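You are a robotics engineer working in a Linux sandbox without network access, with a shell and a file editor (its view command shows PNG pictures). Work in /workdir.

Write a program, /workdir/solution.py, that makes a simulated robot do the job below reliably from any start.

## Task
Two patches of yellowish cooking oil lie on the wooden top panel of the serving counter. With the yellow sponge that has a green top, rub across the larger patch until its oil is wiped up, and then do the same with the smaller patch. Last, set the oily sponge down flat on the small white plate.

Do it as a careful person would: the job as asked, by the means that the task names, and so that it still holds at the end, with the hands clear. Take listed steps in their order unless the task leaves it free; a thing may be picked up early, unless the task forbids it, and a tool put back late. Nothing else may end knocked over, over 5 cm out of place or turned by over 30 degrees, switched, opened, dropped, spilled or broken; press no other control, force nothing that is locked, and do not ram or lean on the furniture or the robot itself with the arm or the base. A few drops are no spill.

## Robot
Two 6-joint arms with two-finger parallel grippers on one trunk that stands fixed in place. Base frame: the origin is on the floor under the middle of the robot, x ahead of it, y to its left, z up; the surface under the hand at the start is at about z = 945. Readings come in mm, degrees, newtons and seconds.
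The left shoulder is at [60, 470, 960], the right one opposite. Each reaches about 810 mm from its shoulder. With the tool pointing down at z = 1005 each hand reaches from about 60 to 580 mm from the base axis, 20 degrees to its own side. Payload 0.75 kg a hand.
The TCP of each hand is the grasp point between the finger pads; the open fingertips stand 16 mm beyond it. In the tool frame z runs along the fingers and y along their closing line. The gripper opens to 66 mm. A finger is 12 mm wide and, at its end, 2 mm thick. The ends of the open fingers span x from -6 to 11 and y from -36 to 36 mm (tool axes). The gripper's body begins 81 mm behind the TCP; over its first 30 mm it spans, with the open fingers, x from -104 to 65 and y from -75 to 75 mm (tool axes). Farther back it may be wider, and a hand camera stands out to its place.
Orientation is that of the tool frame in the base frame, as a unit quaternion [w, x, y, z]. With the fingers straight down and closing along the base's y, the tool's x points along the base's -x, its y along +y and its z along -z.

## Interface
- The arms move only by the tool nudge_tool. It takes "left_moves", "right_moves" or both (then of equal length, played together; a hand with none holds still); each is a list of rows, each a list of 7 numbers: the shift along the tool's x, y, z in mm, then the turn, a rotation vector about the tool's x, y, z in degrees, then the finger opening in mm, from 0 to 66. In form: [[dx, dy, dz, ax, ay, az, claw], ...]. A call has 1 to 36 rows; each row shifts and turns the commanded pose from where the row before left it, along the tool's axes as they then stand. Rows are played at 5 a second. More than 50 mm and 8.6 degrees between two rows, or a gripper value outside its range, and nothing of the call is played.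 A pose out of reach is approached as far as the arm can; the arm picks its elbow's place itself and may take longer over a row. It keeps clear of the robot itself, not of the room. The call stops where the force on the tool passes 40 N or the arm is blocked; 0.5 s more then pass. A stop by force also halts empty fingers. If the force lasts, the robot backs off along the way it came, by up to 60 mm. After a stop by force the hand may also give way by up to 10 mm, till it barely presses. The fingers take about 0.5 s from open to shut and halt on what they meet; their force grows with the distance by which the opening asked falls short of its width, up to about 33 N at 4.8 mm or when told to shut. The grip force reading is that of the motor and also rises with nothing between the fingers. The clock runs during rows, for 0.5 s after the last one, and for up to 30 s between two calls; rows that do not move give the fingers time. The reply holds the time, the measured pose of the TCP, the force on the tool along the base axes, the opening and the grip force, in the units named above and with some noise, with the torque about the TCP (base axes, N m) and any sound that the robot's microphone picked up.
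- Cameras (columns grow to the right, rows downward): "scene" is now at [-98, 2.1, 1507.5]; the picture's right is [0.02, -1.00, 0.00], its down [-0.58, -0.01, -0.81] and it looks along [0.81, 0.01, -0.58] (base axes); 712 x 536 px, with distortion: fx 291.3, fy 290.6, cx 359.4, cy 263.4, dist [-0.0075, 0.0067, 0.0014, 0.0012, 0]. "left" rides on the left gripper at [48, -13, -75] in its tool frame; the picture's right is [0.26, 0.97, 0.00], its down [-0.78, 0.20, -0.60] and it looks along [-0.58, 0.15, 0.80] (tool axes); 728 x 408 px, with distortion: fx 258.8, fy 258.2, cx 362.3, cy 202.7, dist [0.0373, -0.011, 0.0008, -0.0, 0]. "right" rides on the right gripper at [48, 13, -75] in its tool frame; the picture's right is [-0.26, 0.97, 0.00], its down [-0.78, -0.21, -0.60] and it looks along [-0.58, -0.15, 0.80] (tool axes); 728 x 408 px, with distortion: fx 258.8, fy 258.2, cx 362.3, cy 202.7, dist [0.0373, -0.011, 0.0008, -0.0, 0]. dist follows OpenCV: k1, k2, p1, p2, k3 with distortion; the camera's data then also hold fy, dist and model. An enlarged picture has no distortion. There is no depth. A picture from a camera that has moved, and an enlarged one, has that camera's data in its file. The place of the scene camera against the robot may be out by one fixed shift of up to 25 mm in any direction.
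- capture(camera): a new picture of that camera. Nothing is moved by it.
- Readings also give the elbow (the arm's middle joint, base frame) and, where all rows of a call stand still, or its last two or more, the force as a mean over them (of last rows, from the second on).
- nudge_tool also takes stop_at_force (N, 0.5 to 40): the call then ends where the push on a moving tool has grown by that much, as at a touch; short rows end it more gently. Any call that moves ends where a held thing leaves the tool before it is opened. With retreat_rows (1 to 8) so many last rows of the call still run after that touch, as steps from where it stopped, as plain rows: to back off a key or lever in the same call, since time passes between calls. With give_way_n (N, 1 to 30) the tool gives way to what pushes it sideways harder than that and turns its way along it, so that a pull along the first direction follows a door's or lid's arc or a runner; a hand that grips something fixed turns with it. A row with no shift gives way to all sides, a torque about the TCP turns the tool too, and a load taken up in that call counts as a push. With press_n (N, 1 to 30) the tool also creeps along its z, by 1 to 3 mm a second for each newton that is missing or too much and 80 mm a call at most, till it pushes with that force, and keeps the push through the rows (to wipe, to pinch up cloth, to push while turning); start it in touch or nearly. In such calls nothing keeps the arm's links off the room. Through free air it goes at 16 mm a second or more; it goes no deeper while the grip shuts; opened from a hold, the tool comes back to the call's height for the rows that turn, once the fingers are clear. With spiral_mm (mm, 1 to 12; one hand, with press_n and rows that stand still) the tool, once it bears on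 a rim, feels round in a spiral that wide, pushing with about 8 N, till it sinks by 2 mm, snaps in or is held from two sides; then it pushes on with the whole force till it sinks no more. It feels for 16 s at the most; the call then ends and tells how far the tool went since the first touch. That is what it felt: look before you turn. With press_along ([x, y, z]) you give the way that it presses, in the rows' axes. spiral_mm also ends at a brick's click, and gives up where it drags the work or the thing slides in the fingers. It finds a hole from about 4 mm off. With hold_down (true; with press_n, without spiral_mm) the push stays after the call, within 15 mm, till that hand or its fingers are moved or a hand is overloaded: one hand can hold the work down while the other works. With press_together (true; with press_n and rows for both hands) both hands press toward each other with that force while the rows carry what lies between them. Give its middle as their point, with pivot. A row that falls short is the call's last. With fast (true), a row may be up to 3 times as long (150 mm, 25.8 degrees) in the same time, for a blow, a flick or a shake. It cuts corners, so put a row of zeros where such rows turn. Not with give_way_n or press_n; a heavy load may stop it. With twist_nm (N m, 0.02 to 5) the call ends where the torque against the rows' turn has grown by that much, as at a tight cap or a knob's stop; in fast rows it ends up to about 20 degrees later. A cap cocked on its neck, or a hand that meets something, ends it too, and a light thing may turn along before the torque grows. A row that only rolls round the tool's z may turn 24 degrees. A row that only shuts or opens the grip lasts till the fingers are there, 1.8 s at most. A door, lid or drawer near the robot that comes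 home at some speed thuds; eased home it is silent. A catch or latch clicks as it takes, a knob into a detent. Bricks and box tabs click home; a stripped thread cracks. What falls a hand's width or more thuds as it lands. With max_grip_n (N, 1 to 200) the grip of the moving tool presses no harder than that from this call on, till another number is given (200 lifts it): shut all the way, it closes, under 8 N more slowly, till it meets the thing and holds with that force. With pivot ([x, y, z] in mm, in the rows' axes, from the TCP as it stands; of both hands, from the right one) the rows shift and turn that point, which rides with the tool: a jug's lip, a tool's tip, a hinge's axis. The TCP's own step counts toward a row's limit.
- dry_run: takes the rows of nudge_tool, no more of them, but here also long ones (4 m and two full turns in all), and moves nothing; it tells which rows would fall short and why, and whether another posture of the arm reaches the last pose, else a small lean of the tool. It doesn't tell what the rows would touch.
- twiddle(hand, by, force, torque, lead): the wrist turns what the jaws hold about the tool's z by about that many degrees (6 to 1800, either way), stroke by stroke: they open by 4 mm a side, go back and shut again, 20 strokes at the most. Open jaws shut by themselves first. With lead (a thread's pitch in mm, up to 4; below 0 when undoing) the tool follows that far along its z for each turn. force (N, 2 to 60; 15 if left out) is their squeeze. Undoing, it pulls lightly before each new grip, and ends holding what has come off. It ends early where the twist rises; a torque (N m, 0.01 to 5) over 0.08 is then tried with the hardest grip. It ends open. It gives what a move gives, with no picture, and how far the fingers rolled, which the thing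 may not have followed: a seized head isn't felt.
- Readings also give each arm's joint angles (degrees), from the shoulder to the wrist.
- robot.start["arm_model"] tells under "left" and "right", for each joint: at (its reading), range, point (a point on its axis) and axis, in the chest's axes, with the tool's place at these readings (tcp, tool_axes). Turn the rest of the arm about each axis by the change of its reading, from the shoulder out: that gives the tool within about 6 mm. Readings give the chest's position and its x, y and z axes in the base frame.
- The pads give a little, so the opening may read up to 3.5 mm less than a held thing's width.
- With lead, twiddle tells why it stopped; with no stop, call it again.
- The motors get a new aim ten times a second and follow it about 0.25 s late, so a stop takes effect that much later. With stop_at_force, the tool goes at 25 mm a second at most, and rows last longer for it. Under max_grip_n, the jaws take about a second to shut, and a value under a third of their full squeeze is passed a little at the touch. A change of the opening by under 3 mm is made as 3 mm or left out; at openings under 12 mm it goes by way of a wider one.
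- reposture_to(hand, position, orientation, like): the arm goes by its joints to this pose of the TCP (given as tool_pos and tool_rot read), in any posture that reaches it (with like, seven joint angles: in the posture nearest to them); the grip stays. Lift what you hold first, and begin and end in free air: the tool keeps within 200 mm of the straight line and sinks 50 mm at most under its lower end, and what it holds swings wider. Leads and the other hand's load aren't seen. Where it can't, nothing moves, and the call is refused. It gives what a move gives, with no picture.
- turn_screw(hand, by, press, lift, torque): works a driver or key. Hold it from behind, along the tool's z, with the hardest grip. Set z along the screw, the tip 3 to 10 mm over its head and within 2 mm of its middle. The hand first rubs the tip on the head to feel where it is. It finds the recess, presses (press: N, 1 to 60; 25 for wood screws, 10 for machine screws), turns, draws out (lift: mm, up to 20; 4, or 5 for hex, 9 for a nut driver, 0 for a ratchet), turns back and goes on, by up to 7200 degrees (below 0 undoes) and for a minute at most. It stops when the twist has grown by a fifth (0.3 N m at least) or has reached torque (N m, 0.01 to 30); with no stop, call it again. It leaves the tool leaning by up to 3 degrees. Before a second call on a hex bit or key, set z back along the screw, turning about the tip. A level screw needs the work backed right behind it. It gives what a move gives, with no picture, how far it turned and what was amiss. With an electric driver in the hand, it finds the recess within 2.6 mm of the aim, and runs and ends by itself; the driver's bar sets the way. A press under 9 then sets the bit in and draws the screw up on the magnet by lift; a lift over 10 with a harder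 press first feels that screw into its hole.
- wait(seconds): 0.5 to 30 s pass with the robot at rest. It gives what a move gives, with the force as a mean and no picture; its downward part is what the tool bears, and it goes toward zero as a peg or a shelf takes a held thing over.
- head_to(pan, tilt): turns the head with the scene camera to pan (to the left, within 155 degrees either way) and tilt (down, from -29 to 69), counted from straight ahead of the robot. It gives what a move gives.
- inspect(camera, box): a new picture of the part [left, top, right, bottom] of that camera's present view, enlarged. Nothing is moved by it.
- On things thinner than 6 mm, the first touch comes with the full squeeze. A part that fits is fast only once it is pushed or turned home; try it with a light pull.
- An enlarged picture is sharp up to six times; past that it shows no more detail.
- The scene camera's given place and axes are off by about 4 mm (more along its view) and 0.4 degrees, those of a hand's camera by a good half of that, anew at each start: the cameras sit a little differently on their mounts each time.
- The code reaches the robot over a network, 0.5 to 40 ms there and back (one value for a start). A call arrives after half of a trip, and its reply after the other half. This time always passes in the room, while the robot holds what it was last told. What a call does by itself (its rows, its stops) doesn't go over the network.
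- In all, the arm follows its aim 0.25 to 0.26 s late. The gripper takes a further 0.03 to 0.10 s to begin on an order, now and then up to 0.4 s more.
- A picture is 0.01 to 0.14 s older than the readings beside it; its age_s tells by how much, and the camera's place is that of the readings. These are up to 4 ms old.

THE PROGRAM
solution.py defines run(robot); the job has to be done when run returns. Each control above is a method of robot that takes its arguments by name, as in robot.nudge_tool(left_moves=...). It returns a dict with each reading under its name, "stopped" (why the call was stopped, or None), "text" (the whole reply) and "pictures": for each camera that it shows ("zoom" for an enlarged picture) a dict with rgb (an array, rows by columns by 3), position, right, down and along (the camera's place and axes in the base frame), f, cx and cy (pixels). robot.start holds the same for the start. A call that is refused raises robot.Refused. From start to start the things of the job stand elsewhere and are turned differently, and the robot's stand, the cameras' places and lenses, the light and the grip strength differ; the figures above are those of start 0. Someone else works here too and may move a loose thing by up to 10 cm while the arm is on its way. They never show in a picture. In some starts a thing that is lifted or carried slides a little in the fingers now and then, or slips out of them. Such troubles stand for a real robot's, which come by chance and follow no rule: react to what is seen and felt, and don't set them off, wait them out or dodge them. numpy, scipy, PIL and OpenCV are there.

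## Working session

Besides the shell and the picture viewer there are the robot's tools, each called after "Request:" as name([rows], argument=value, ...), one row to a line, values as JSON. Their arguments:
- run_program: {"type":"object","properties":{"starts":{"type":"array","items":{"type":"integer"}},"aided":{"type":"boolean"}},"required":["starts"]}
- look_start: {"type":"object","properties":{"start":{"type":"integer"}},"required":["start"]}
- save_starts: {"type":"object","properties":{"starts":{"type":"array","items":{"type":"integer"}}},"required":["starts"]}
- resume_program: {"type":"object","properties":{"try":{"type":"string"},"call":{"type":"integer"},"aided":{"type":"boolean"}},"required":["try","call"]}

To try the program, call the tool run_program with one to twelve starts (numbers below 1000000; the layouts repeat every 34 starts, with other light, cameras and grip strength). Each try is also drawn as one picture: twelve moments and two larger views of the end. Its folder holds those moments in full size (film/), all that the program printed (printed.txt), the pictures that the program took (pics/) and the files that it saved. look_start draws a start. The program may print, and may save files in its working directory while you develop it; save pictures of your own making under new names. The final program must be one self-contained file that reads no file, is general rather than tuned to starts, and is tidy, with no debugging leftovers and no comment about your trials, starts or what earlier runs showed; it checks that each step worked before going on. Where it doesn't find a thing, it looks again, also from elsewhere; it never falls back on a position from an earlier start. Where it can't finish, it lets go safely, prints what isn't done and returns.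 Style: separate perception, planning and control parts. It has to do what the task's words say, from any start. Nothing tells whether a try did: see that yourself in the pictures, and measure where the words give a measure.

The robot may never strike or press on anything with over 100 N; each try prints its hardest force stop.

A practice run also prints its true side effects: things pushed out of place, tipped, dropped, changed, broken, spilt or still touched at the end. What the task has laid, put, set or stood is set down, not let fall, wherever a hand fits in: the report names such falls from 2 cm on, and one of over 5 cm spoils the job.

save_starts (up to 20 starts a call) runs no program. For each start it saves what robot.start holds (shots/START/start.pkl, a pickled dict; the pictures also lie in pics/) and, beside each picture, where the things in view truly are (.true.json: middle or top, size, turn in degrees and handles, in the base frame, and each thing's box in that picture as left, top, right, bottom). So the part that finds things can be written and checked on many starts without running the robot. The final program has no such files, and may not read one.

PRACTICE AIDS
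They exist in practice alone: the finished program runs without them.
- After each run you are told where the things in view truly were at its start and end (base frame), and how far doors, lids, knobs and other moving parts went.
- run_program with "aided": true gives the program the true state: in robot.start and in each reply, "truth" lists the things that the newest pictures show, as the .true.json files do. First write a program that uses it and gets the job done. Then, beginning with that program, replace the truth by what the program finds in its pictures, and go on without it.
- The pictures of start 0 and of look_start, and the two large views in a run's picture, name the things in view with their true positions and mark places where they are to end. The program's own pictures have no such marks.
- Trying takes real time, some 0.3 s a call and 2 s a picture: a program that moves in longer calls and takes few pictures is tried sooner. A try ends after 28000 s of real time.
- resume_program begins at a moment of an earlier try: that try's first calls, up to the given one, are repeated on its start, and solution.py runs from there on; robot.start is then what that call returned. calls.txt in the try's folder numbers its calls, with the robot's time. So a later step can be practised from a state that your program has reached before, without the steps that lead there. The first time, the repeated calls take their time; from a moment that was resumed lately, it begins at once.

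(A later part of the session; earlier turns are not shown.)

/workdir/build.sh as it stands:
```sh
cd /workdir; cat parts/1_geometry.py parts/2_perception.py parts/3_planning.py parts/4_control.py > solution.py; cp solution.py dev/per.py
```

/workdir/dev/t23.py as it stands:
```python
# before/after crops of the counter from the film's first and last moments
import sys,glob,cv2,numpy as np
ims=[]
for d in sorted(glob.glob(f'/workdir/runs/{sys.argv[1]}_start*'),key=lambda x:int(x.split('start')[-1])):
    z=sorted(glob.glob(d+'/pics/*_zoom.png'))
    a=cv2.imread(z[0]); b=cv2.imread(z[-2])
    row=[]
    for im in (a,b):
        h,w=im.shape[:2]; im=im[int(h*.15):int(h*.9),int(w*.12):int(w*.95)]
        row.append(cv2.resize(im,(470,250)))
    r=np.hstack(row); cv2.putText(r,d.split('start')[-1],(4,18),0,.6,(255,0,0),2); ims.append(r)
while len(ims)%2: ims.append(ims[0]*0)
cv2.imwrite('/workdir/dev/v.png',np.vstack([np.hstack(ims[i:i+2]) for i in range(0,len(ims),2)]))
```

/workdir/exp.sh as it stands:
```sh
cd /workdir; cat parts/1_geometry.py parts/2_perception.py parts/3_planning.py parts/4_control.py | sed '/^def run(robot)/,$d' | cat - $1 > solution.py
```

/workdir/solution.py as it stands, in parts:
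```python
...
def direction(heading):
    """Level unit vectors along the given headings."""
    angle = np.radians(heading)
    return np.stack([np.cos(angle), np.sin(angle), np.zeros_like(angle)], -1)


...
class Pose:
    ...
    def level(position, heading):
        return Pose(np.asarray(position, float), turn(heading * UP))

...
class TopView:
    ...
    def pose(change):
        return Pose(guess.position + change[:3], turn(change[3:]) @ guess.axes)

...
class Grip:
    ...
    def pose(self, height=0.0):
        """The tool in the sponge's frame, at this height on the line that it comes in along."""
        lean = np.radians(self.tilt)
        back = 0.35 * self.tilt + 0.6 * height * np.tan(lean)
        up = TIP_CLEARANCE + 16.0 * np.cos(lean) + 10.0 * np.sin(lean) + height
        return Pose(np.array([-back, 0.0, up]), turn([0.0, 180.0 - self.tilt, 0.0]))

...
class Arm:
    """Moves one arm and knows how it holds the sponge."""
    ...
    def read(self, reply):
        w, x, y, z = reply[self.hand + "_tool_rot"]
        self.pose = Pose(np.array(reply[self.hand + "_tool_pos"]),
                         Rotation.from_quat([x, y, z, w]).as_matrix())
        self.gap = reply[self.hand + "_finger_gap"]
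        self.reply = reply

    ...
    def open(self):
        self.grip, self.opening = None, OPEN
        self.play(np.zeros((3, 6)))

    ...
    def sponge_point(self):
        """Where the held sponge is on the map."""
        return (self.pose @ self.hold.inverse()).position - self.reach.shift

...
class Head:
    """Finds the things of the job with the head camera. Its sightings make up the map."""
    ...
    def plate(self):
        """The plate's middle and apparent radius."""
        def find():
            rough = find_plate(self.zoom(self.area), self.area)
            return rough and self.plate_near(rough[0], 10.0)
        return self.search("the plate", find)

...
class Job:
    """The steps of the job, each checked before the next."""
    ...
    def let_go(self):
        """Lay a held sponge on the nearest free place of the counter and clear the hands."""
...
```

View /workdir/start0/pics/000_scene.png

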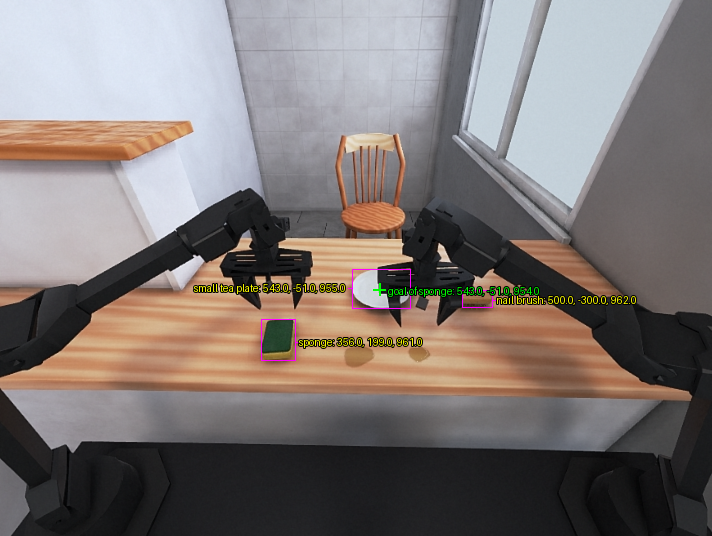

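```bash
cd /workdir && cat > dev/e10.py <<'EOF'
def run(robot):
    rng = np.random.default_rng(int(abs(robot.start["left_tool_pos"][0] * 1000 + robot.start["right_tool_pos"][1] * 77)))
    job = Job(robot)
    # the sponge is let fall in the middle of a carry
    carry, count = Arm.carry, [0]
    drop_at = set(rng.choice(np.arange(1, 11), 2, replace=False).tolist())
    def carry_with_drop(self, point, heading, z):
        count[0] += 1
        if count[0] in drop_at:
            start = np.r_[self.sponge_point[:2], point[2]]
            share = rng.uniform(0.2, 1.0)
            mid = start + share * (point - start)
            carry(self, mid, self.pose.heading + share * (heading - self.pose.heading), z)
            print("FAULT drop at carry", count[0], self.sponge_point.round(), "plate", job.plate.round())
            robot.nudge_tool(**{self.hand + "_moves": [[0, 0, 0, 0, 0, 0, 66]] * 5})
            robot.nudge_tool(**{self.hand + "_moves": [[0, 0, 0, 0, 0, 0, 0]] * 6})
        return carry(self, point, heading, z)
    Arm.carry = carry_with_drop
    # the first sighting of the sponge is where it "was" before someone moved it
    sponge, first = Head.sponge, [True]
    def moved_sponge(self, plate):
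        found = sponge(self, plate)
        if first[0]:
            first[0] = False
            off = rng.uniform(15, 100) * direction(rng.uniform(0, 360))
            print("FAULT sponge belief off by", off.round())
            return Pose.level(found.position + off, found.heading + rng.uniform(-20, 20))
        return found
    Head.sponge = moved_sponge
    try:
        job.run()
    except GiveUp as reason:
        job.let_go()
        print(f"Stopped: {reason}. Not done: {'; '.join(job.to_do)}.")
    print("DBG" + " " * 3000)
EOF
sh exp.sh dev/e10.py; python3 -c "import ast;ast.parse(open('solution.py').read())"
```

```text
(no output)
```

Request:
run_program(starts=[306,307,308,309,310,311,312,313,314,315,316,317])

```text
start 306: the program ran to its end; ended at 405 s after 348 calls; force stops 0; side effects: none; picture: runs/032_start306/film.png
truly, at the start (base frame, mm): sponge middle [356.0, 199.0, 961.0]; small tea plate middle [543.0, -51.0, 955.0], turned -113.0 degrees; nail brush middle [500.0, -300.0, 962.0], turned -90.0 degrees
truly, at the end (base frame, mm): sponge middle [543.0, -58.0, 967.0]; small tea plate middle [543.0, -51.0, 955.0], turned -113.0 degrees; nail brush middle [500.0, -300.0, 962.0], turned -90.0 degrees

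start 307: the program ran to its end; ended at 373 s after 342 calls; force stops 0; side effects: none; picture: runs/032_start307/film.png
truly, at the start (base frame, mm): sponge middle [394.0, 71.0, 961.0]; small tea plate middle [513.0, -249.0, 955.0], turned 110.0 degrees; nail brush middle [500.0, -450.0, 962.0], turned -90.0 degrees
truly, at the end (base frame, mm): sponge middle [515.0, -248.0, 967.0]; small tea plate middle [513.0, -249.0, 955.0], turned 110.0 degrees; nail brush middle [500.0, -450.0, 962.0], turned -90.0 degrees

start 308: the program ran to its end; ended at 389 s after 308 calls; force stops 0; side effects: none; picture: runs/032_start308/film.png
truly, at the start (base frame, mm): sponge middle [395.0, 138.0, 961.0]; small tea plate middle [565.0, 62.0, 955.0], turned 119.0 degrees; nail brush middle [550.0, -350.0, 962.0], turned -90.0 degrees
truly, at the end (base frame, mm): sponge middle [567.0, 59.0, 967.0]; small tea plate middle [565.0, 62.0, 955.0], turned 119.0 degrees; nail brush middle [550.0, -350.0, 962.0], turned -90.0 degrees

start 309: the program ran to its end; ended at 349 s after 256 calls; force stops 0; side effects: none; picture: runs/032_start309/film.png
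truly, at the start (base frame, mm): sponge middle [303.0, 72.0, 961.0]; small tea plate middle [567.0, -206.0, 955.0], turned -88.0 degrees; nail brush middle [500.0, -400.0, 962.0], turned -90.0 degrees
truly, at the end (base frame, mm): sponge middle [573.0, -208.0, 967.0]; small tea plate middle [567.0, -206.0, 955.0], turned -88.0 degrees; nail brush middle [500.0, -400.0, 962.0], turned -90.0 degrees

start 310: the program ran to its end; ended at 399 s after 347 calls; force stops 0; side effects: none; picture: runs/032_start310/film.png
truly, at the start (base frame, mm): sponge middle [460.0, -29.0, 961.0]; small tea plate middle [556.0, -229.0, 955.0], turned -112.0 degrees; nail brush middle [500.0, -500.0, 962.0], turned -90.0 degrees
truly, at the end (base frame, mm): sponge middle [561.0, -231.0, 967.0]; small tea plate middle [556.0, -229.0, 955.0], turned -112.0 degrees; nail brush middle [500.0, -500.0, 962.0], turned -90.0 degrees

start 311: the program ran to its end; ended at 366 s after 304 calls; force stops 0; side effects: none; picture: runs/032_start311/film.png
truly, at the start (base frame, mm): sponge middle [457.0, 244.0, 961.0]; small tea plate middle [586.0, 24.0, 955.0], turned 128.0 degrees; nail brush middle [550.0, -250.0, 962.0], turned -90.0 degrees
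truly, at the end (base frame, mm): sponge middle [591.0, 24.0, 967.0]; small tea plate middle [586.0, 24.0, 955.0], turned 128.0 degrees; nail brush middle [550.0, -250.0, 962.0], turned -90.0 degrees

start 312: the program ran to its end; ended at 343 s after 253 calls; force stops 0; side effects: none; picture: runs/032_start312/film.png
truly, at the start (base frame, mm): sponge middle [306.0, 124.0, 961.0]; small tea plate middle [593.0, -16.0, 955.0], turned -44.0 degrees; nail brush middle [500.0, -400.0, 962.0], turned -90.0 degrees
truly, at the end (base frame, mm): sponge middle [594.0, -15.0, 967.0]; small tea plate middle [593.0, -16.0, 955.0], turned -44.0 degrees; nail brush middle [500.0, -400.0, 962.0], turned -90.0 degrees

start 313: the program ran to its end; ended at 446 s after 336 calls; force stops 0; side effects: none; picture: runs/032_start313/film.png
truly, at the start (base frame, mm): sponge middle [479.0, 190.0, 961.0]; small tea plate middle [604.0, 16.0, 955.0], turned 16.0 degrees; nail brush middle [550.0, -350.0, 962.0], turned -90.0 degrees
truly, at the end (base frame, mm): sponge middle [607.0, 17.0, 967.0]; small tea plate middle [604.0, 16.0, 955.0], turned 16.0 degrees; nail brush middle [550.0, -350.0, 962.0], turned -90.0 degrees

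start 314: the program ran to its end; ended at 363 s after 264 calls; force stops 0; side effects: none; picture: runs/032_start314/film.png
truly, at the start (base frame, mm): sponge middle [381.0, -58.0, 961.0]; small tea plate middle [606.0, -241.0, 955.0], turned 128.0 degrees; nail brush middle [500.0, -500.0, 962.0], turned -90.0 degrees
truly, at the end (base frame, mm): sponge middle [607.0, -242.0, 967.0]; small tea plate middle [606.0, -241.0, 955.0], turned 128.0 degrees; nail brush middle [500.0, -500.0, 962.0], turned -90.0 degrees

start 315: the program ran to its end; ended at 303 s after 251 calls; force stops 0; side effects: none; picture: runs/032_start315/film.png
truly, at the start (base frame, mm): sponge middle [405.0, -24.0, 961.0]; small tea plate middle [592.0, -245.0, 955.0], turned -163.0 degrees; nail brush middle [550.0, -500.0, 962.0], turned -90.0 degrees
truly, at the end (base frame, mm): sponge middle [595.0, -246.0, 967.0]; small tea plate middle [592.0, -245.0, 955.0], turned -163.0 degrees; nail brush middle [550.0, -500.0, 962.0], turned -90.0 degrees

start 316: the program ran to its end; ended at 309 s after 244 calls; force stops 0; side effects: none; picture: runs/032_start316/film.png
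truly, at the start (base frame, mm): sponge middle [394.0, -26.0, 961.0]; small tea plate middle [571.0, -264.0, 955.0], turned -73.0 degrees; nail brush middle [500.0, -500.0, 962.0], turned -90.0 degrees
truly, at the end (base frame, mm): sponge middle [577.0, -270.0, 967.0]; small tea plate middle [571.0, -264.0, 955.0], turned -73.0 degrees; nail brush middle [500.0, -500.0, 962.0], turned -90.0 degrees

start 317: the program ran to its end; ended at 369 s after 261 calls; force stops 0; side effects: none; picture: runs/032_start317/film.png
truly, at the start (base frame, mm): sponge middle [391.0, 79.0, 961.0]; small tea plate middle [682.0, -154.0, 955.0], turned 178.0 degrees; nail brush middle [600.0, -400.0, 962.0], turned -90.0 degrees
truly, at the end (base frame, mm): sponge middle [684.0, -153.0, 967.0]; small tea plate middle [682.0, -154.0, 955.0], turned 178.0 degrees; nail brush middle [600.0, -400.0, 962.0], turned -90.0 degrees
```

```bash
cd /workdir && sh build.sh; cd dev; python3 s2.py 032; python3 t23.py 032
```

```text
start306 <<FAULT sponge belief off by [ -3. -52.   0.]>> l45 <<trying again: the hand camera doesn't see the sponge where it should be>> l45 l38 e4 ~ ~ ~ left [0, 0] OK <<FAULT drop at carry 5 [ 397.  -78. 1006.] plate [546. -49. 939.]>> <<trying again: the sponge slipped out of the fingers>> l45 e5 ~ ~ ~ left [0, 0] OK <<FAULT drop at carry 10 [520. -55. 998.] plate [547. -49. 939.]>> <<trying again: the sponge slipped out of the fingers>> final 25 4.5 l50 <<trying again: the fingers did not get down round the sponge>> stuck True stuck True final 27 5.4 l50 e9 held [ 2.9 -7.5 0. ] [0. 0. 6.] stuck True r22 final 7 0.3 OK | h (-2, 1) gap (33.0, 34.4)
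start307 <<FAULT sponge belief off by [100.  -1.   0.]>> l45R <<trying again: the sponge has been moved>> l30R l38R e18 r10 r30 e5 <<FAULT drop at carry 2 [ 293.  -33. 1004.] plate [ 511. -239.  944.]>> <<trying again: the sponge slipped out of the fingers>> r30 e7 ~ ~ ~ left [0, 0] OK ~ <<FAULT drop at carry 8 [ 314. -232.  982.] plate [ 510. -238.  944.]>> <<trying again: the sponge slipped out of the fingers>> r30 e4 ~ ~ ~ left [0, 0] OK held [4.9 3.1 0. ] [0. 0. 6.] r6 final 2 1.0 OK | h (-12, 2) gap (32.5, 33.8)
start308 <<FAULT sponge belief off by [19. 21.  0.]>> l30R <<trying again: the sponge has been moved>> l30R e5 r7 r45 e2 ~ ~ ~ left [0, 0] OK ~ <<FAULT drop at carry 7 [ 362. -140.  985.] plate [568.  70. 944.]>> <<trying again: the sponge slipped out of the fingers>> r45 e4 ~ <<FAULT drop at carry 9 [ 363. -137.  986.] plate [567.  70. 944.]>> <<trying again: the sponge slipped out of the fingers>> r45 e4 ~ ~ ~ left [0, 0] OK held [2.8 0.7 0. ] [-2.1 -2.2 6. ] r7 final 4 0.7 OK | h (-4, 4) gap (33.0, 36.0)
start309 <<FAULT sponge belief off by [ 0. 27.  0.]>> r45 <<trying again: the sponge has been moved>> r30 e4 plate doubt None ~ ~ <<FAULT drop at carry 4 [ 350. -115.  979.] plate [ 556. -206.  942.]>> <<trying again: the sponge slipped out of the fingers>> r30 e4 ~ ~ ~ left [0, 0] OK ~ <<FAULT drop at carry 10 [ 300. -196.  981.] plate [ 555. -206.  942.]>> <<trying again: the sponge slipped out of the fingers>> r30 e4 ~ ~ ~ left [0, 0] OK held [ 4.2 -1.1 0. ] [0. 0. 6.] r6 final 5 0.7 OK | h (0, 2) gap (32.8, 33.4)
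start310 <<FAULT sponge belief off by [84. 46.  0.]>> l45R <<trying again: the sponge has been moved>> l45R l38R e10 stuck False stuck False r12 r30 e4 ~ ~ ~ left [0, 0] OK plate doubt None <<FAULT drop at carry 7 [ 400. -376.  979.] plate [ 565. -235.  935.]>> <<trying again: the sponge slipped out of the fingers>> r30 e4 ~ ~ <<FAULT drop at carry 10 [ 363. -370.  970.] plate [ 565. -234.  935.]>> <<trying again: the sponge slipped out of the fingers>> r30 e6 ~ ~ ~ left [0, 0] OK held [-0.6 4.2 0. ] [0. 0. 6.] r7 final 5 0.6 OK | h (-1, 5) gap (30.3, 33.7)
start311 <<FAULT sponge belief off by [-97.  12.   0.]>> l38 <<trying again: the sponge has been moved>> l38 e15 ~ <<FAULT drop at carry 2 [429.  94. 988.] plate [598.  33. 939.]>> <<trying again: the sponge slipped out of the fingers>> l38 e5 ~ <<FAULT drop at carry 4 [421.  97. 985.] plate [598.  33. 939.]>> <<trying again: the sponge slipped out of the fingers>> l38 e4 ~ ~ ~ left [0, 0] OK ~ ~ ~ left [0, 0] OK plate doubt None held [ 7.5 -1.3 0. ] [-0.8 0.6 6. ] r14 final 4 0.7 OK | h (-3, 4) gap (33.0, 34.3)
start312 <<FAULT sponge belief off by [20. -6.  0.]>> r45 <<trying again: the sponge has been moved>> r45 e8 ~ ~ <<FAULT drop at carry 3 [ 290.  -58. 1003.] plate [602. -16. 942.]>> <<trying again: the sponge slipped out of the fingers>> r38 e4 ~ ~ ~ left [0, 0] OK <<FAULT drop at carry 8 [393. -74. 963.] plate [602. -15. 942.]>> <<trying again: the sponge slipped out of the fingers>> r38 e4 ~ ~ ~ left [0, 0] OK held [4.2 3.7 0. ] [-2.3 -2. 6. ] r7 final 1 0.4 OK | h (0, 3) gap (31.7, 33.7)
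start313 <<FAULT sponge belief off by [-34.  -7.   0.]>> l30R <<trying again: the sponge has been moved>> l30R e6 r7 r45 e4 ~ ~ <<FAULT drop at carry 4 [ 315.  -28. 1003.] plate [595.   6. 941.]>> <<trying again: the sponge slipped out of the fingers>> r45 e4 ~ ~ <<FAULT drop at carry 7 [328. -12. 998.] plate [595.   5. 941.]>> <<trying again: the sponge slipped out of the fingers>> r45 e5 ~ ~ ~ left [0, 0] OK ~ ~ ~ left [0, 0] OK held [3.5 3. 0. ] [-1.5 -1.3 6. ] r6 final 2 0.6 OK | h (-21, 1) gap (31.6, 33.6)
start314 <<FAULT sponge belief off by [-39.  38.   0.]>> r30 <<trying again: the sponge has been moved>> r30 e4 ~ <<FAULT drop at carry 2 [ 300. -152.  964.] plate [ 617. -244.  923.]>> <<trying again: the sponge slipped out of the fingers>> r30 e4 ~ ~ ~ <<FAULT drop at carry 6 [431. -96. 990.] plate [ 617. -244.  923.]>> <<trying again: the sponge slipped out of the fingers>> r30 e4 ~ ~ ~ left [0, 0] OK ~ ~ ~ left [0, 0] OK held [-4.9 4.2 0. ] [0. 0. 6.] r7 final 2 0.4 OK | h (0, 1) gap (32.8, 33.5)
start315 <<FAULT sponge belief off by [-22.  -6.   0.]>> r30 <<trying again: the sponge has been moved>> r30 e10 ~ <<FAULT drop at carry 2 [ 345. -159.  974.] plate [ 594. -255.  930.]>> <<trying again: the sponge slipped out of the fingers>> r30 e4 ~ ~ ~ left [0, 0] OK plate doubt None <<FAULT drop at carry 7 [ 445. -247.  996.] plate [ 594. -255.  930.]>> <<trying again: the sponge slipped out of the fingers>> r30 e4 ~ ~ ~ left [0, 0] OK held [-1.1 5.3 0. ] [0. 0. 6.] r7 final 1 0.8 OK | h (-2, 2) gap (33.0, 34.2)
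start316 <<FAULT sponge belief off by [49. 44.  0.]>> r30 <<trying again: the sponge has been moved>> r30 e5 ~ ~ <<FAULT drop at carry 3 [ 267. -174. 1001.] plate [ 562. -276.  938.]>> <<trying again: the sponge slipped out of the fingers>> r30 e5 <<FAULT drop at carry 4 [ 270. -167.  978.] plate [ 561. -276.  938.]>> <<trying again: the sponge slipped out of the fingers>> r30 e4 ~ ~ ~ left [0, 0] OK ~ ~ ~ left [0, 0] OK held [2.2 0.8 0. ] [0. 0. 6.] r5 final 7 0.8 OK | h (-6, 4) gap (31.4, 31.9)
start317 <<FAULT sponge belief off by [ -6. -15.   0.]>> r38 <<trying again: the sponge has been moved>> r45 r38 e4 ~ ~ ~ left [0, 0] OK plate doubt None <<FAULT drop at carry 5 [ 505. -148.  968.] plate [ 682. -145.  945.]>> <<trying again: the sponge slipped out of the fingers>> r38 e5 ~ ~ ~ <<FAULT drop at carry 9 [ 524. -121.  989.] plate [ 682. -145.  945.]>> <<trying again: the sponge slipped out of the fingers>> r38 e4 ~ ~ ~ left [0, 0] OK held [3.9 4.2 0. ] [-1.8 -0.9 6. ] r6 final 2 0.6 OK | h (-5, 1) gap (32.8, 35.1)
```

View /workdir/dev/v.png

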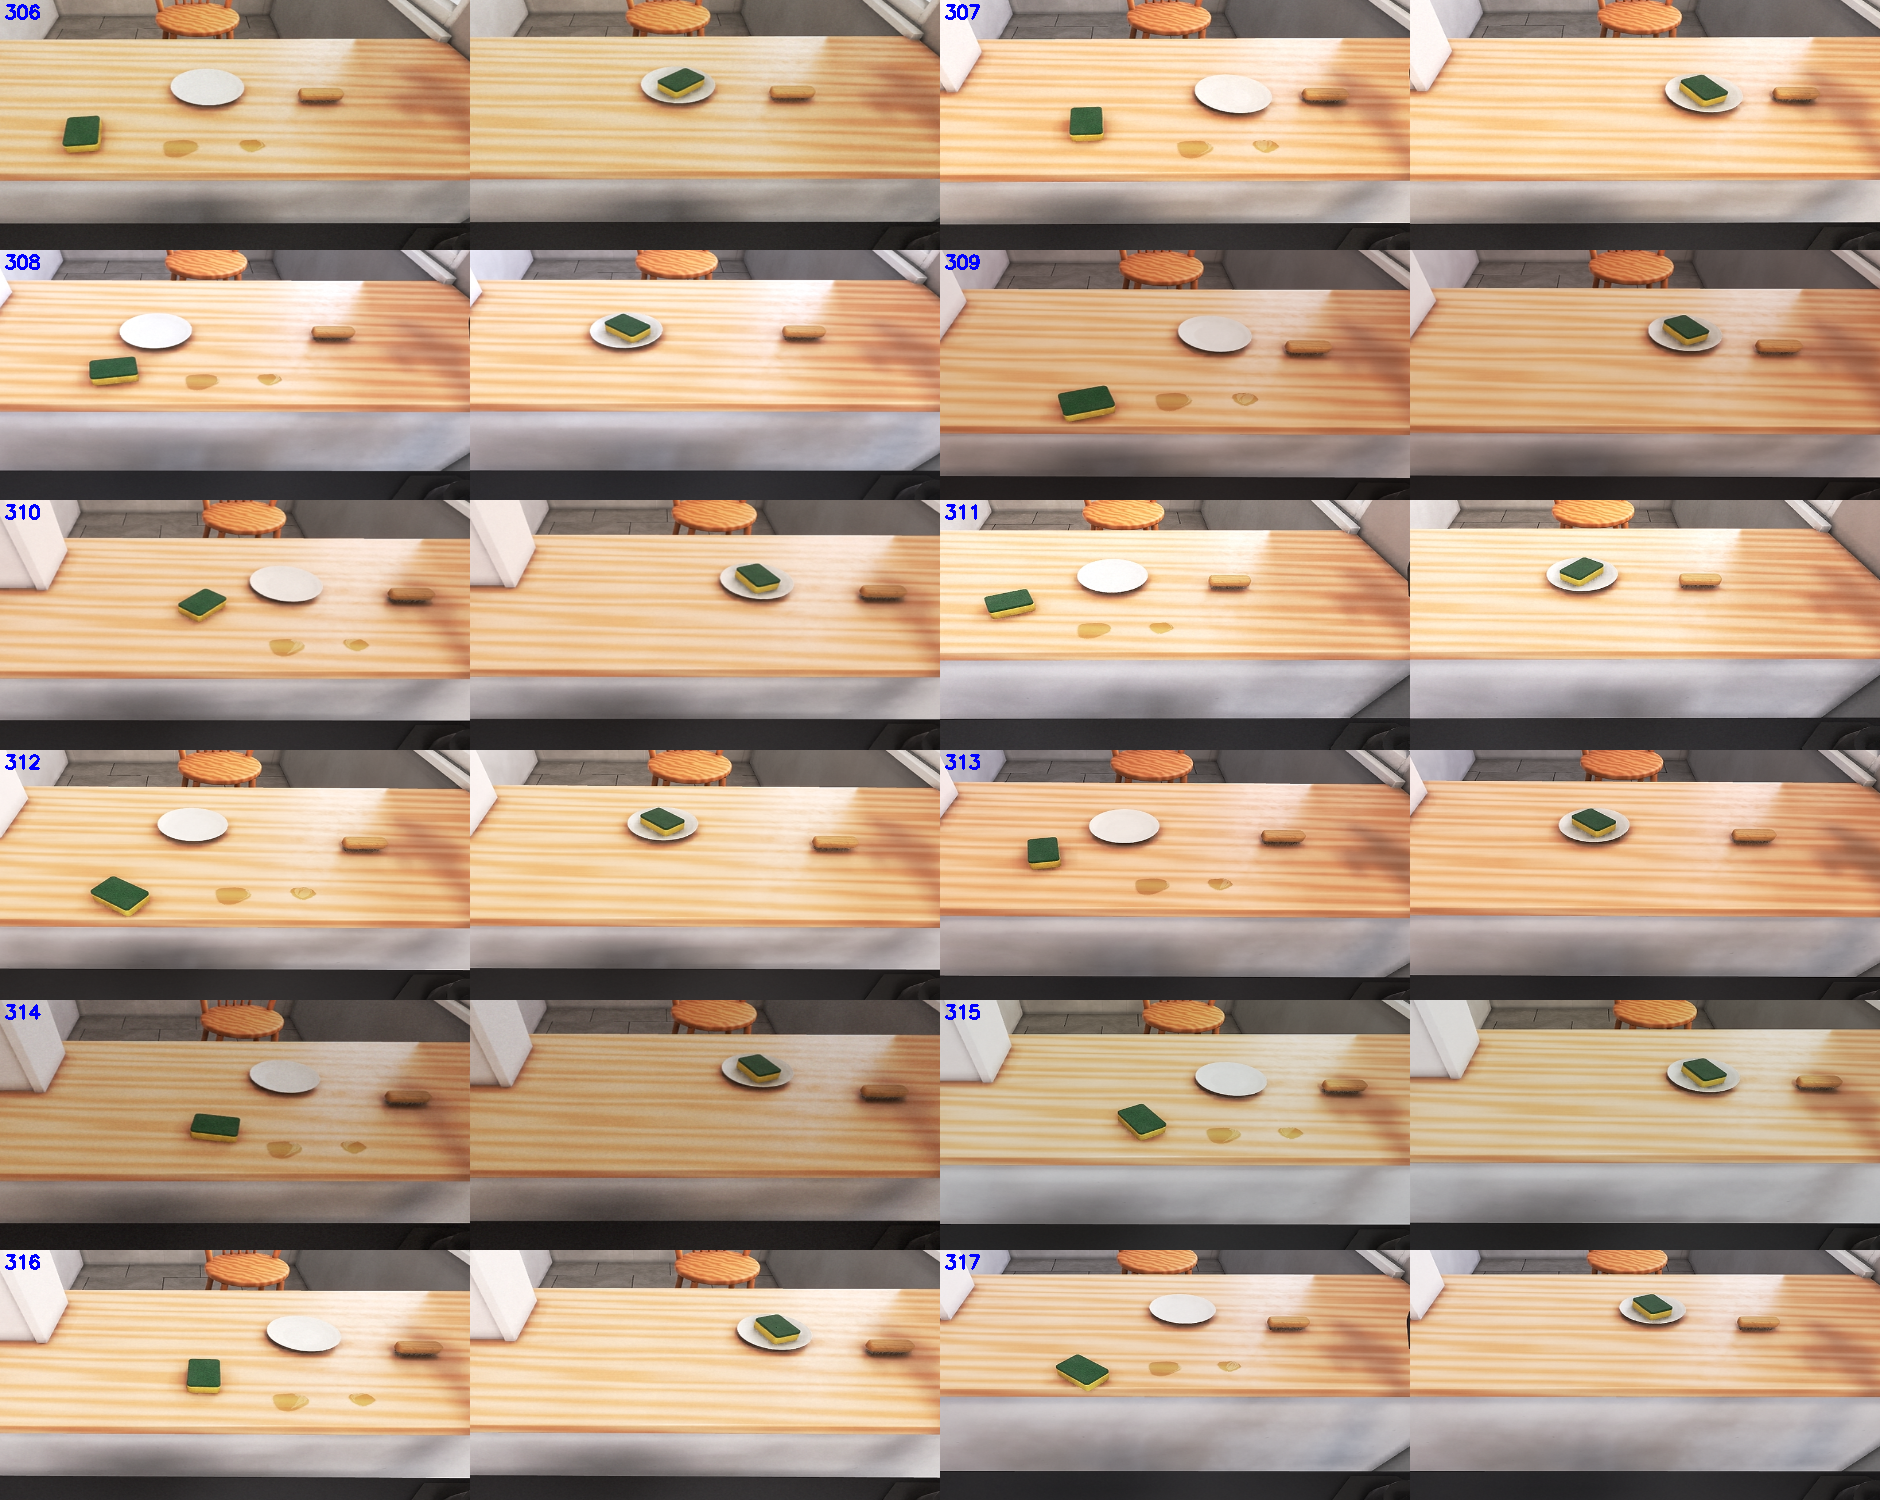

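```bash
cd /workdir && grep -v "^DBG  [ehr]" runs/032_start313/printed.txt | cut -c1-170 | head -70; echo; grep -v "^DBG  [ehr]" runs/032_start307/printed.txt | cut -c1-170 | sed -n 12,50p
```

```text
DBG level 940.7298265264701 [(array([360., -52., 941.]), np.float64(3160.0)), (array([ 368., -190.,  941.]), np.float64(1528.0))]
FAULT sponge belief off by [-34.  -7.   0.]
DBG plan Pick(grip=Grip(hand='left', tilt=30.0), heading=np.float64(22.655172515282203), for_relay=True) [435.9 171.4 940.7] 22.7 [594.6   5.1 940.7]
trying again: the sponge has been moved
DBG plan Pick(grip=Grip(hand='left', tilt=30.0), heading=np.float64(10.937467919817323), for_relay=True) [470.2 178.8 940.7] 10.9 [594.3   5.  940.7]
DBG gauge [18.8  9.6 15.3] [ 4.1 -4.8 -3.5] 3
DBG plan Pick(grip=Grip(hand='left', tilt=30.0), heading=np.float64(10.937467919817323), for_relay=True) [470.2 178.8 940.7] 10.9 [594.3   5.  940.7]
DBG  d [0.4 5.6] [ 0.   0.1 -0.4] 0.3
DBG  d [0.  0.2] [ 0.1  0.1 -0.5] 0.3
DBG 36.3 closed [473.7 180.1 979. ] F [-6.8, 7.9, 2.3] gap 37.2 el 87.9 []
DBG 38.7 lifted [ 470.8  181.8 1012.5] F [11.6, -12.4, 0.7] gap 31.9 el 88.2 []
DBG relay [364.         104.         940.72982653] -118.79774571206292
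DBG 45.3 carried [ 376.   118.3 1028.3] F [-12.2, 9.6, -6.0] gap 31.9 el 82.7 []
DBG 60.3 touch -20.7 off [  1.2  -4.2 -20.7] [379.  108.7 959.5] F [-0.4, 1.0, 9.5] gap 32.5 el 86.4 []
DBG 72.8 released [375.3 109.9 994.4] F [12.9, -9.6, 0.6] gap 66.1 el 85.6 []
DBG plan Pick(grip=Grip(hand='right', tilt=45.0), heading=np.float64(63.987925613302366), for_relay=False) [369.   92.5 940.7] 64.0 [594.3   5.1 940.7]
DBG gauge [ 8.9  8.  -3.9] [-1.8  1.8  0.4] 2
DBG plan Pick(grip=Grip(hand='right', tilt=45.0), heading=np.float64(63.987925613302366), for_relay=False) [369.   92.5 940.7] 64.0 [594.3   5.1 940.7]
DBG  d [-0.1  5.1] [ 0.1 -0.4  0.2] 0.6
DBG  d [-0.5  0.5] [ 0.  -0.3 -0.2] 0.6
DBG 97.6 closed [368.5  93.2 968.5] F [-2.0, -4.8, 5.0] gap 38.9 el 70.4 []
DBG 100.2 lifted [ 367.7   92.1 1002.3] F [2.1, 3.0, -8.5] gap 31.1 el 70.5 []
DBG high carry
DBG 103.3 carried [ 315.4  -21.  1034.1] F [8.7, 14.3, 0.7] gap 31.1 el 105.2 []
DBG 111.4 touch 0.6 off [0.9 1.2 0.6] [318.4 -17.6 968.7] F [1.8, 1.8, 9.8] gap 31.6 el 106.8 []
DBG 119.8 swept 533 105 [ 5.7 -2.2 -1.5] [323.  -20.8 966.6] F [2.8, -5.5, 4.2] gap 31.6 el 107.0 []
DBG 123.5 carried [ 324.8   -9.7 1020.3] F [-6.0, -13.1, -3.8] gap 31.1 el 102.3 []
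DBG 131.2 touch 0.9 off [1.6 3.8 0.9] [327.3  -1.6 968.9] F [0.5, 2.0, 9.8] gap 31.6 el 102.6 []
DBG 139.7 swept 549 107 [ 8.3 -0.2 -1.7] [333.8  -5.4 966.3] F [2.2, -4.0, 6.4] gap 31.9 el 102.8 []
DBG high carry
DBG 144.0 carried [ 311.7  -29.8 1028.9] F [7.7, 13.1, -1.2] gap 31.1 el 107.9 []
FAULT drop at carry 4 [ 315.  -28. 1003.] plate [595.   6. 941.]
trying again: the sponge slipped out of the fingers
DBG plan Pick(grip=Grip(hand='right', tilt=45.0), heading=np.float64(62.035756175783064), for_relay=False) [313.4 -21.7 940.7] 62.0 [594.5   4.9 940.7]
DBG gauge [ 9.3  7.8 -2.9] [-1.8  1.6  0.9] 5
DBG plan Pick(grip=Grip(hand='right', tilt=45.0), heading=np.float64(62.035756175783064), for_relay=False) [313.4 -21.7 940.7] 62.0 [594.5   4.9 940.7]
DBG  d [-0.1  6.8] [ 0.1 -0.3  0.1] 0.6
DBG  d [-0.6 -0.1] [ 0.2 -0.4  0.1] 0.6
DBG 175.8 closed [314.6 -20.4 967.4] F [-2.6, -4.5, 3.8] gap 37.5 el 106.6 []
DBG 178.3 lifted [ 313.5  -21.7 1002.7] F [4.8, 7.6, -3.9] gap 33.3 el 106.6 []
DBG 180.3 carried [ 318.5  -21.  1013.6] F [-3.6, -9.9, -4.0] gap 33.3 el 105.8 []
DBG 190.3 touch -0.6 off [ 1.9  3.5 -0.6] [320.8 -14.8 966.3] F [2.0, 0.9, 9.6] gap 33.6 el 106.7 []
DBG 199.0 swept 534 105 [ 8.5 -0.7 -2.3] [327.2 -18.8 964.6] F [1.9, -3.0, 6.4] gap 33.6 el 106.7 []
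DBG 202.9 carried [ 326.1   -9.5 1017.3] F [-6.8, -13.7, -2.4] gap 33.3 el 102.2 []
DBG 212.9 touch 0.7 off [2.2 3.5 0.7] [329.6  -1.3 967.5] F [1.7, 0.6, 9.9] gap 33.6 el 102.7 []
DBG 221.3 swept 550 107 [ 8.3 -0.5 -1.5] [335.2  -4.9 965.4] F [0.3, -6.4, 4.6] gap 33.6 el 102.8 []
DBG high carry
DBG 225.5 carried [ 326.5  -12.3 1023.1] F [3.4, 8.1, -4.7] gap 32.2 el 102.7 []
FAULT drop at carry 7 [328. -12. 998.] plate [595.   5. 941.]
trying again: the sponge slipped out of the fingers
DBG plan Pick(grip=Grip(hand='right', tilt=45.0), heading=np.float64(59.194368646967604), for_relay=False) [329.6  -6.8 940.7] 59.2 [594.4   5.1 940.7]
DBG gauge [ 9.7  8.4 -2.3] [-1.9  1.4  0.8] 8
DBG plan Pick(grip=Grip(hand='right', tilt=45.0), heading=np.float64(59.194368646967604), for_relay=False) [329.6  -6.8 940.7] 59.2 [594.4   5.1 940.7]
DBG  d [0.3 5.8] [ 0.1 -0.3  0.1] 0.6
DBG  d [0.1 0.5] [ 0.1 -0.4  0.2] 0.5
DBG 259.7 closed [331.6  -6.1 970.1] F [0.3, 0.0, 4.8] gap 36.7 el 101.5 []
DBG 262.1 lifted [ 330.3   -7.8 1004. ] F [5.2, 7.7, -3.7] gap 31.4 el 101.6 []
DBG high carry
DBG 264.4 carried [ 318.3  -21.3 1030.7] F [8.6, 15.5, 1.9] gap 31.4 el 105.2 []
DBG 275.0 touch -0.5 off [ 1.7  2.4 -0.5] [320.7 -15.9 969.1] F [0.5, 0.0, 8.9] gap 31.9 el 106.5 []
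DBG 283.4 swept 534 105 [ 7.5 -2.3 -3.4] [326.3 -20.4 966.2] F [1.8, -7.5, 3.7] gap 32.2 el 106.9 []
DBG 287.1 carried [ 325.3   -8.5 1019.8] F [-5.5, -13.8, -3.5] gap 31.4 el 102.0 []
DBG 297.1 touch -0.3 off [ 0.9  4.1 -0.3] [ 3.284e+02 -9.000e-01  9.692e+02] F [1.2, 1.2, 8.5] gap 31.9 el 102.7 []
DBG 305.6 swept 550 107 [ 7.2  0.6 -1.6] [334.4  -4.  968. ] F [0.6, -5.7, 7.2] gap 31.9 el 102.5 []
DBG high carry
DBG 309.7 carried [ 310.   -32.6 1030.6] F [6.7, 14.9, -1.7] gap 31.4 el 108.5 []
DBG 317.6 touch -0.3 off [ 2.4 -0.2 -0.3] [312.9 -31.8 969.4] F [0.7, 0.3, 8.6] gap 31.9 el 110.3 []
DBG 326.0 swept 518 94 [ 5.3 -2.  -2.8] [315.7 -33.6 966.9] F [1.7, -5.1, 4.4] gap 31.9 el 110.6 []
DBG high carry
DBG 331.1 carried [ 491.4    7.5 1043.1] F [-15.3, -14.8, -6.6] gap 31.4 el 68.2 []

DBG 58.5 closed [382.5  58.2 974.1] F [-2.8, 6.7, 2.4] gap 40.6 el 85.2 []
DBG 61.1 lifted [ 380.7   60.3 1013.4] F [6.3, -13.4, -0.6] gap 33.8 el 85.1 []
DBG relay [316.         56.        943.5605521] -117.30652757208651
DBG 67.0 carried [ 319.2   48.  1025.5] F [-11.9, 8.7, -4.1] gap 33.5 el 87.4 []
DBG 76.9 touch -12.1 off [  1.9  -3.2 -12.1] [324.3  40.  962.6] F [0.7, 0.2, 7.6] gap 33.8 el 89.3 []
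DBG 89.2 released [322.   44.4 993.1] F [4.6, -4.3, -5.2] gap 65.7 el 88.4 []
DBG plan Pick(grip=Grip(hand='right', tilt=30.0), heading=np.float64(63.00247417391688), for_relay=False) [317.4  42.6 943.6] 63.0 [ 510.  -238.9  943.6]
DBG gauge [ 3.8 -8.2  3. ] [ 0.7 -0.2 -0.1] 1
DBG plan Pick(grip=Grip(hand='right', tilt=30.0), heading=np.float64(63.00247417391688), for_relay=False) [317.4  42.6 943.6] 63.0 [ 510.  -238.9  943.6]
DBG  d [-0.5  7.1] [ 0.  -0.1 -0.1] 0.3
DBG  d [-0.5 -0.1] [ 0.  -0.1 -0.3] 0.3
DBG 114.4 closed [322.1  29.6 972.7] F [-1.6, -3.8, 3.1] gap 40.6 el 81.5 []
DBG 116.9 lifted [ 320.9   25.8 1006.3] F [7.4, 10.9, -1.4] gap 33.5 el 82.0 []
DBG high carry
DBG 119.5 carried [ 294.8  -48.6 1032.1] F [7.3, 13.4, 3.7] gap 33.2 el 102.2 []
FAULT drop at carry 2 [ 293.  -33. 1004.] plate [ 511. -239.  944.]
trying again: the sponge slipped out of the fingers
DBG plan Pick(grip=Grip(hand='right', tilt=30.0), heading=np.float64(60.92912137640542), for_relay=False) [297.5 -28.3 943.6] 60.9 [ 509.9 -238.9  943.6]
DBG gauge [ 3.3 -8.5  2.5] [ 0.6 -0.2 -0.2] 4
DBG plan Pick(grip=Grip(hand='right', tilt=30.0), heading=np.float64(60.92912137640542), for_relay=False) [297.5 -28.3 943.6] 60.9 [ 509.9 -238.9  943.6]
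DBG  d [-0.3  5.2] [ 0.  -0.  -0.1] 0.3
DBG  d [-0.3  0.4] [ 0.  -0.1 -0.1] 0.4
DBG 153.5 closed [297.5 -46.9 972.9] F [1.1, 0.8, 6.3] gap 39.7 el 101.6 []
DBG 156.0 lifted [ 296.3  -49.2 1007.7] F [5.2, 9.2, -2.3] gap 32.9 el 101.7 []
DBG high carry
DBG 158.7 carried [ 272.4 -121.3 1032.7] F [6.2, 11.8, 3.9] gap 32.5 el 117.1 []
DBG 169.0 touch 0.1 off [1.  1.6 0.1] [ 276.5 -116.5  972.6] F [-0.4, 0.0, 5.5] gap 32.9 el 118.8 []
DBG 177.4 swept 424 105 [ 6.6 -2.8 -1.7] [ 281.9 -120.6  970.9] F [4.9, -0.4, 4.7] gap 32.9 el 118.9 []
DBG 181.6 carried [ 283.6 -109.1 1013.3] F [-6.0, -10.7, -5.8] gap 32.2 el 114.8 []
DBG 188.8 touch 1.6 off [0.5 3.7 1.6] [ 284.9 -101.3  974. ] F [1.4, 0.2, 9.5] gap 32.5 el 115.4 []
DBG 197.3 swept 440 108 [ 6.7 -0.2 -0.8] [ 290.9 -105.   971.7] F [3.0, -3.8, 2.6] gap 32.5 el 115.6 []
DBG high carry
DBG 201.2 carried [ 266.7 -133.9 1033.6] F [8.7, 9.8, 0.3] gap 32.2 el 120.2 []
DBG 209.1 touch 1.2 off [-0.7  0.7  1.2] [ 266.1 -130.6  973.8] F [1.0, 1.3, 9.4] gap 32.5 el 121.8 []
DBG 217.5 swept 408 97 [ 5.3 -1.9 -0.9] [ 271.9 -133.1  971.7] F [4.8, -2.7, 7.8] gap 32.5 el 122.0 []
DBG high carry
DBG 222.6 carried [ 425.9  -85.7 1037.9] F [-10.8, -10.0, -5.6] gap 32.2 el 88.5 []
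DBG aside [118.  70.   0.]
DBG left [0, 0]
```

```bash
cd /workdir && cat runs/032_start306/printed.txt | cut -c1-170 | sed -n '/carry 10/,$p'
```

```text
FAULT drop at carry 10 [520. -55. 998.] plate [547. -49. 939.]
trying again: the sponge slipped out of the fingers
DBG final 25.14070623994791 4.527360095009864 [-23.7  -8.4  10. ]
DBG plan Pick(grip=Grip(hand='left', tilt=50.0), heading=np.float64(-47.2103200960413), for_relay=False) [522.4 -57.2 948.8] 132.8 [546.1 -48.8 938.8]
DBG gauge [ 1.6  6.7 -3.7] [-4.4  3.5 -0.7] 3
DBG plan Pick(grip=Grip(hand='left', tilt=50.0), heading=np.float64(-47.2103200960413), for_relay=False) [522.4 -57.2 948.8] 132.8 [546.1 -48.8 938.8]
DBG  h 46.0 [-0.7 48.2] [-0.2 -0.3  0.1]
DBG  h 37.0 [ 0.1 39.4] [ 0.1 -0.1 -0. ]
DBG  h 30.0 [ 1.7 28.2] [-0.  -0.   0.2]
DBG  e [ 0.2 27.8] [ 0. -0.  0.] 0.6
DBG  e [ 0.4 22.4] [0.1 0.  0.1] 0.7
DBG  e [-0.  19.6] [0.  0.  0.1] 0.6
DBG  e [-0.2 16.6] [ 0.1 -0.2  0.3] 0.7
DBG  d [14.4  6.5] [-0.4  7.  -4.4] 1.8
DBG  d [0.8 4.4] [-5.1  8.3  5.1] 0.7
trying again: the fingers did not get down round the sponge
DBG  r [  0.  -23.2   0. ] [504.  -44.3 976. ] []
DBG  r [  0.  -22.5   1.6] [503.5 -46.  978.4] []
DBG  r [  0.  -22.8   6.4] [503.6 -47.  982.7] []
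DBG stuck True
DBG  r [  0.  -22.5   0. ] [506.4 -43.  973.3] []
DBG  r [  0.  -22.5   1.7] [506.3 -42.2 975. ] []
DBG  r [  0.  -22.3   7.2] [506.2 -41.9 980.7] []
DBG stuck True
DBG  r [  0.  -21.3   0. ] [509.4 -42.3 972.2] []
DBG  r [  0.  -20.7   1.2] [509.8 -42.  974.1] []
DBG  r [  0. -18.   2.] [510.1 -41.7 977.7] []
DBG  r [ 0.  -9.7  0. ] [510.  -41.8 982.7] []
DBG  r [ 0.  -9.7  2.9] [509.  -41.1 985.5] []
DBG  r [ 0.  -4.1  2.8] [508.9 -40.7 991. ] []
DBG  r [0. 6. 0.] [508.4 -40.8 997.4] []
DBG  r [ 0. 10.  0.] [ 508.4  -40.6 1000. ] []
DBG final 27.411793831198075 5.416636537395321 [-17.1 -21.4   9.1]
DBG plan Pick(grip=Grip(hand='left', tilt=50.0), heading=np.float64(-41.640482742622794), for_relay=False) [529.2 -70.5 947.9] 138.4 [546.3 -49.1 938.8]
DBG gauge [ 2.2  8.2 -2.7] [-5.   1.3 -0.5] 4
DBG plan Pick(grip=Grip(hand='left', tilt=50.0), heading=np.float64(-41.640482742622794), for_relay=False) [529.2 -70.5 947.9] 138.4 [546.3 -49.1 938.8]
DBG  h 46.0 [ 1.2 45.7] [ 0.1  0.2 -0.2]
DBG  h 37.0 [ 1.8 36.2] [-0.2  0.1  0.2]
DBG  h 30.0 [ 1.6 31.5] [-0.2 -0.2  0.1]
DBG  e [-0.3 32.3] [ 0.1 -0.   0.1] 0.6
DBG  e [-0.1 25.9] [ 0. -0. -0.] 0.7
DBG  e [-0.1 22.9] [ 0.  -0.1 -0. ] 0.7
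DBG  e [-0.1 20.3] [-0.  -0.2 -0.1] 0.7
DBG  e [-0.1 16.5] [ 0.  -0.4 -0.2] 0.7
DBG  d [-0.5  6.5] [ 0.1 -1.4  0.2] 0.4
DBG  d [11.2 -0. ] [ 0.4  2.3 -0.2] 0.3
DBG 344.1 closed [521.4 -51.8 975.1] F [-9.1, 9.4, 1.6] gap 37.8 el 54.1 []
DBG 349.1 lifted [ 522.   -50.3 1010.7] F [15.9, -16.9, -1.0] gap 32.8 el 54.0 []
DBG lean 50.0 50.0
DBG high carry
DBG 351.4 carried [ 527.9  -37.3 1023.2] F [21.4, -22.3, 3.5] gap 32.8 el 56.6 []
DBG check [0.3 0.3 0. ]
DBG 361.9 touch 1.4 off [ 3.5 -1.2  1.4] [534.1 -38.1 974.2] F [4.6, -4.7, 7.9] gap 33.0 el 58.4 []
DBG check [0.3 0.4 0. ]
DBG held [ 2.9 -7.5  0. ] [0. 0. 6.]
DBG  r [  0.  -17.4   0. ] [533.6 -36.5 976.7] []
DBG  r [  0.  -18.9   4.8] [534.1 -36.2 980.1] []
DBG  r [  0.  -17.2   5.4] [533.5 -37.  982.4] []
DBG stuck True
DBG  r [ 0.  -9.3  0. ] [535.  -37.1 981.9] []
DBG  r [ 0.  -8.1  4.3] [533.5 -35.2 987.5] []
DBG  r [ 0.  -3.3  4.3] [533.6 -35.  992.2] []
DBG  r [0.  2.5 4.4] [533.4 -34.8 998.2] []
DBG  r [0.  6.7 4.3] [ 533.2  -34.9 1002.3] []
DBG 399.0 released [ 533.2  -34.9 1002.3] F [8.8, -8.7, -3.2] gap 65.8 el 57.8 []
DBG final 6.790639950217366 0.34857699582434215 [-1.1 -6.7  6.3]
done: set the sponge down on the plate
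DBG                                                                                                                                                                       
```

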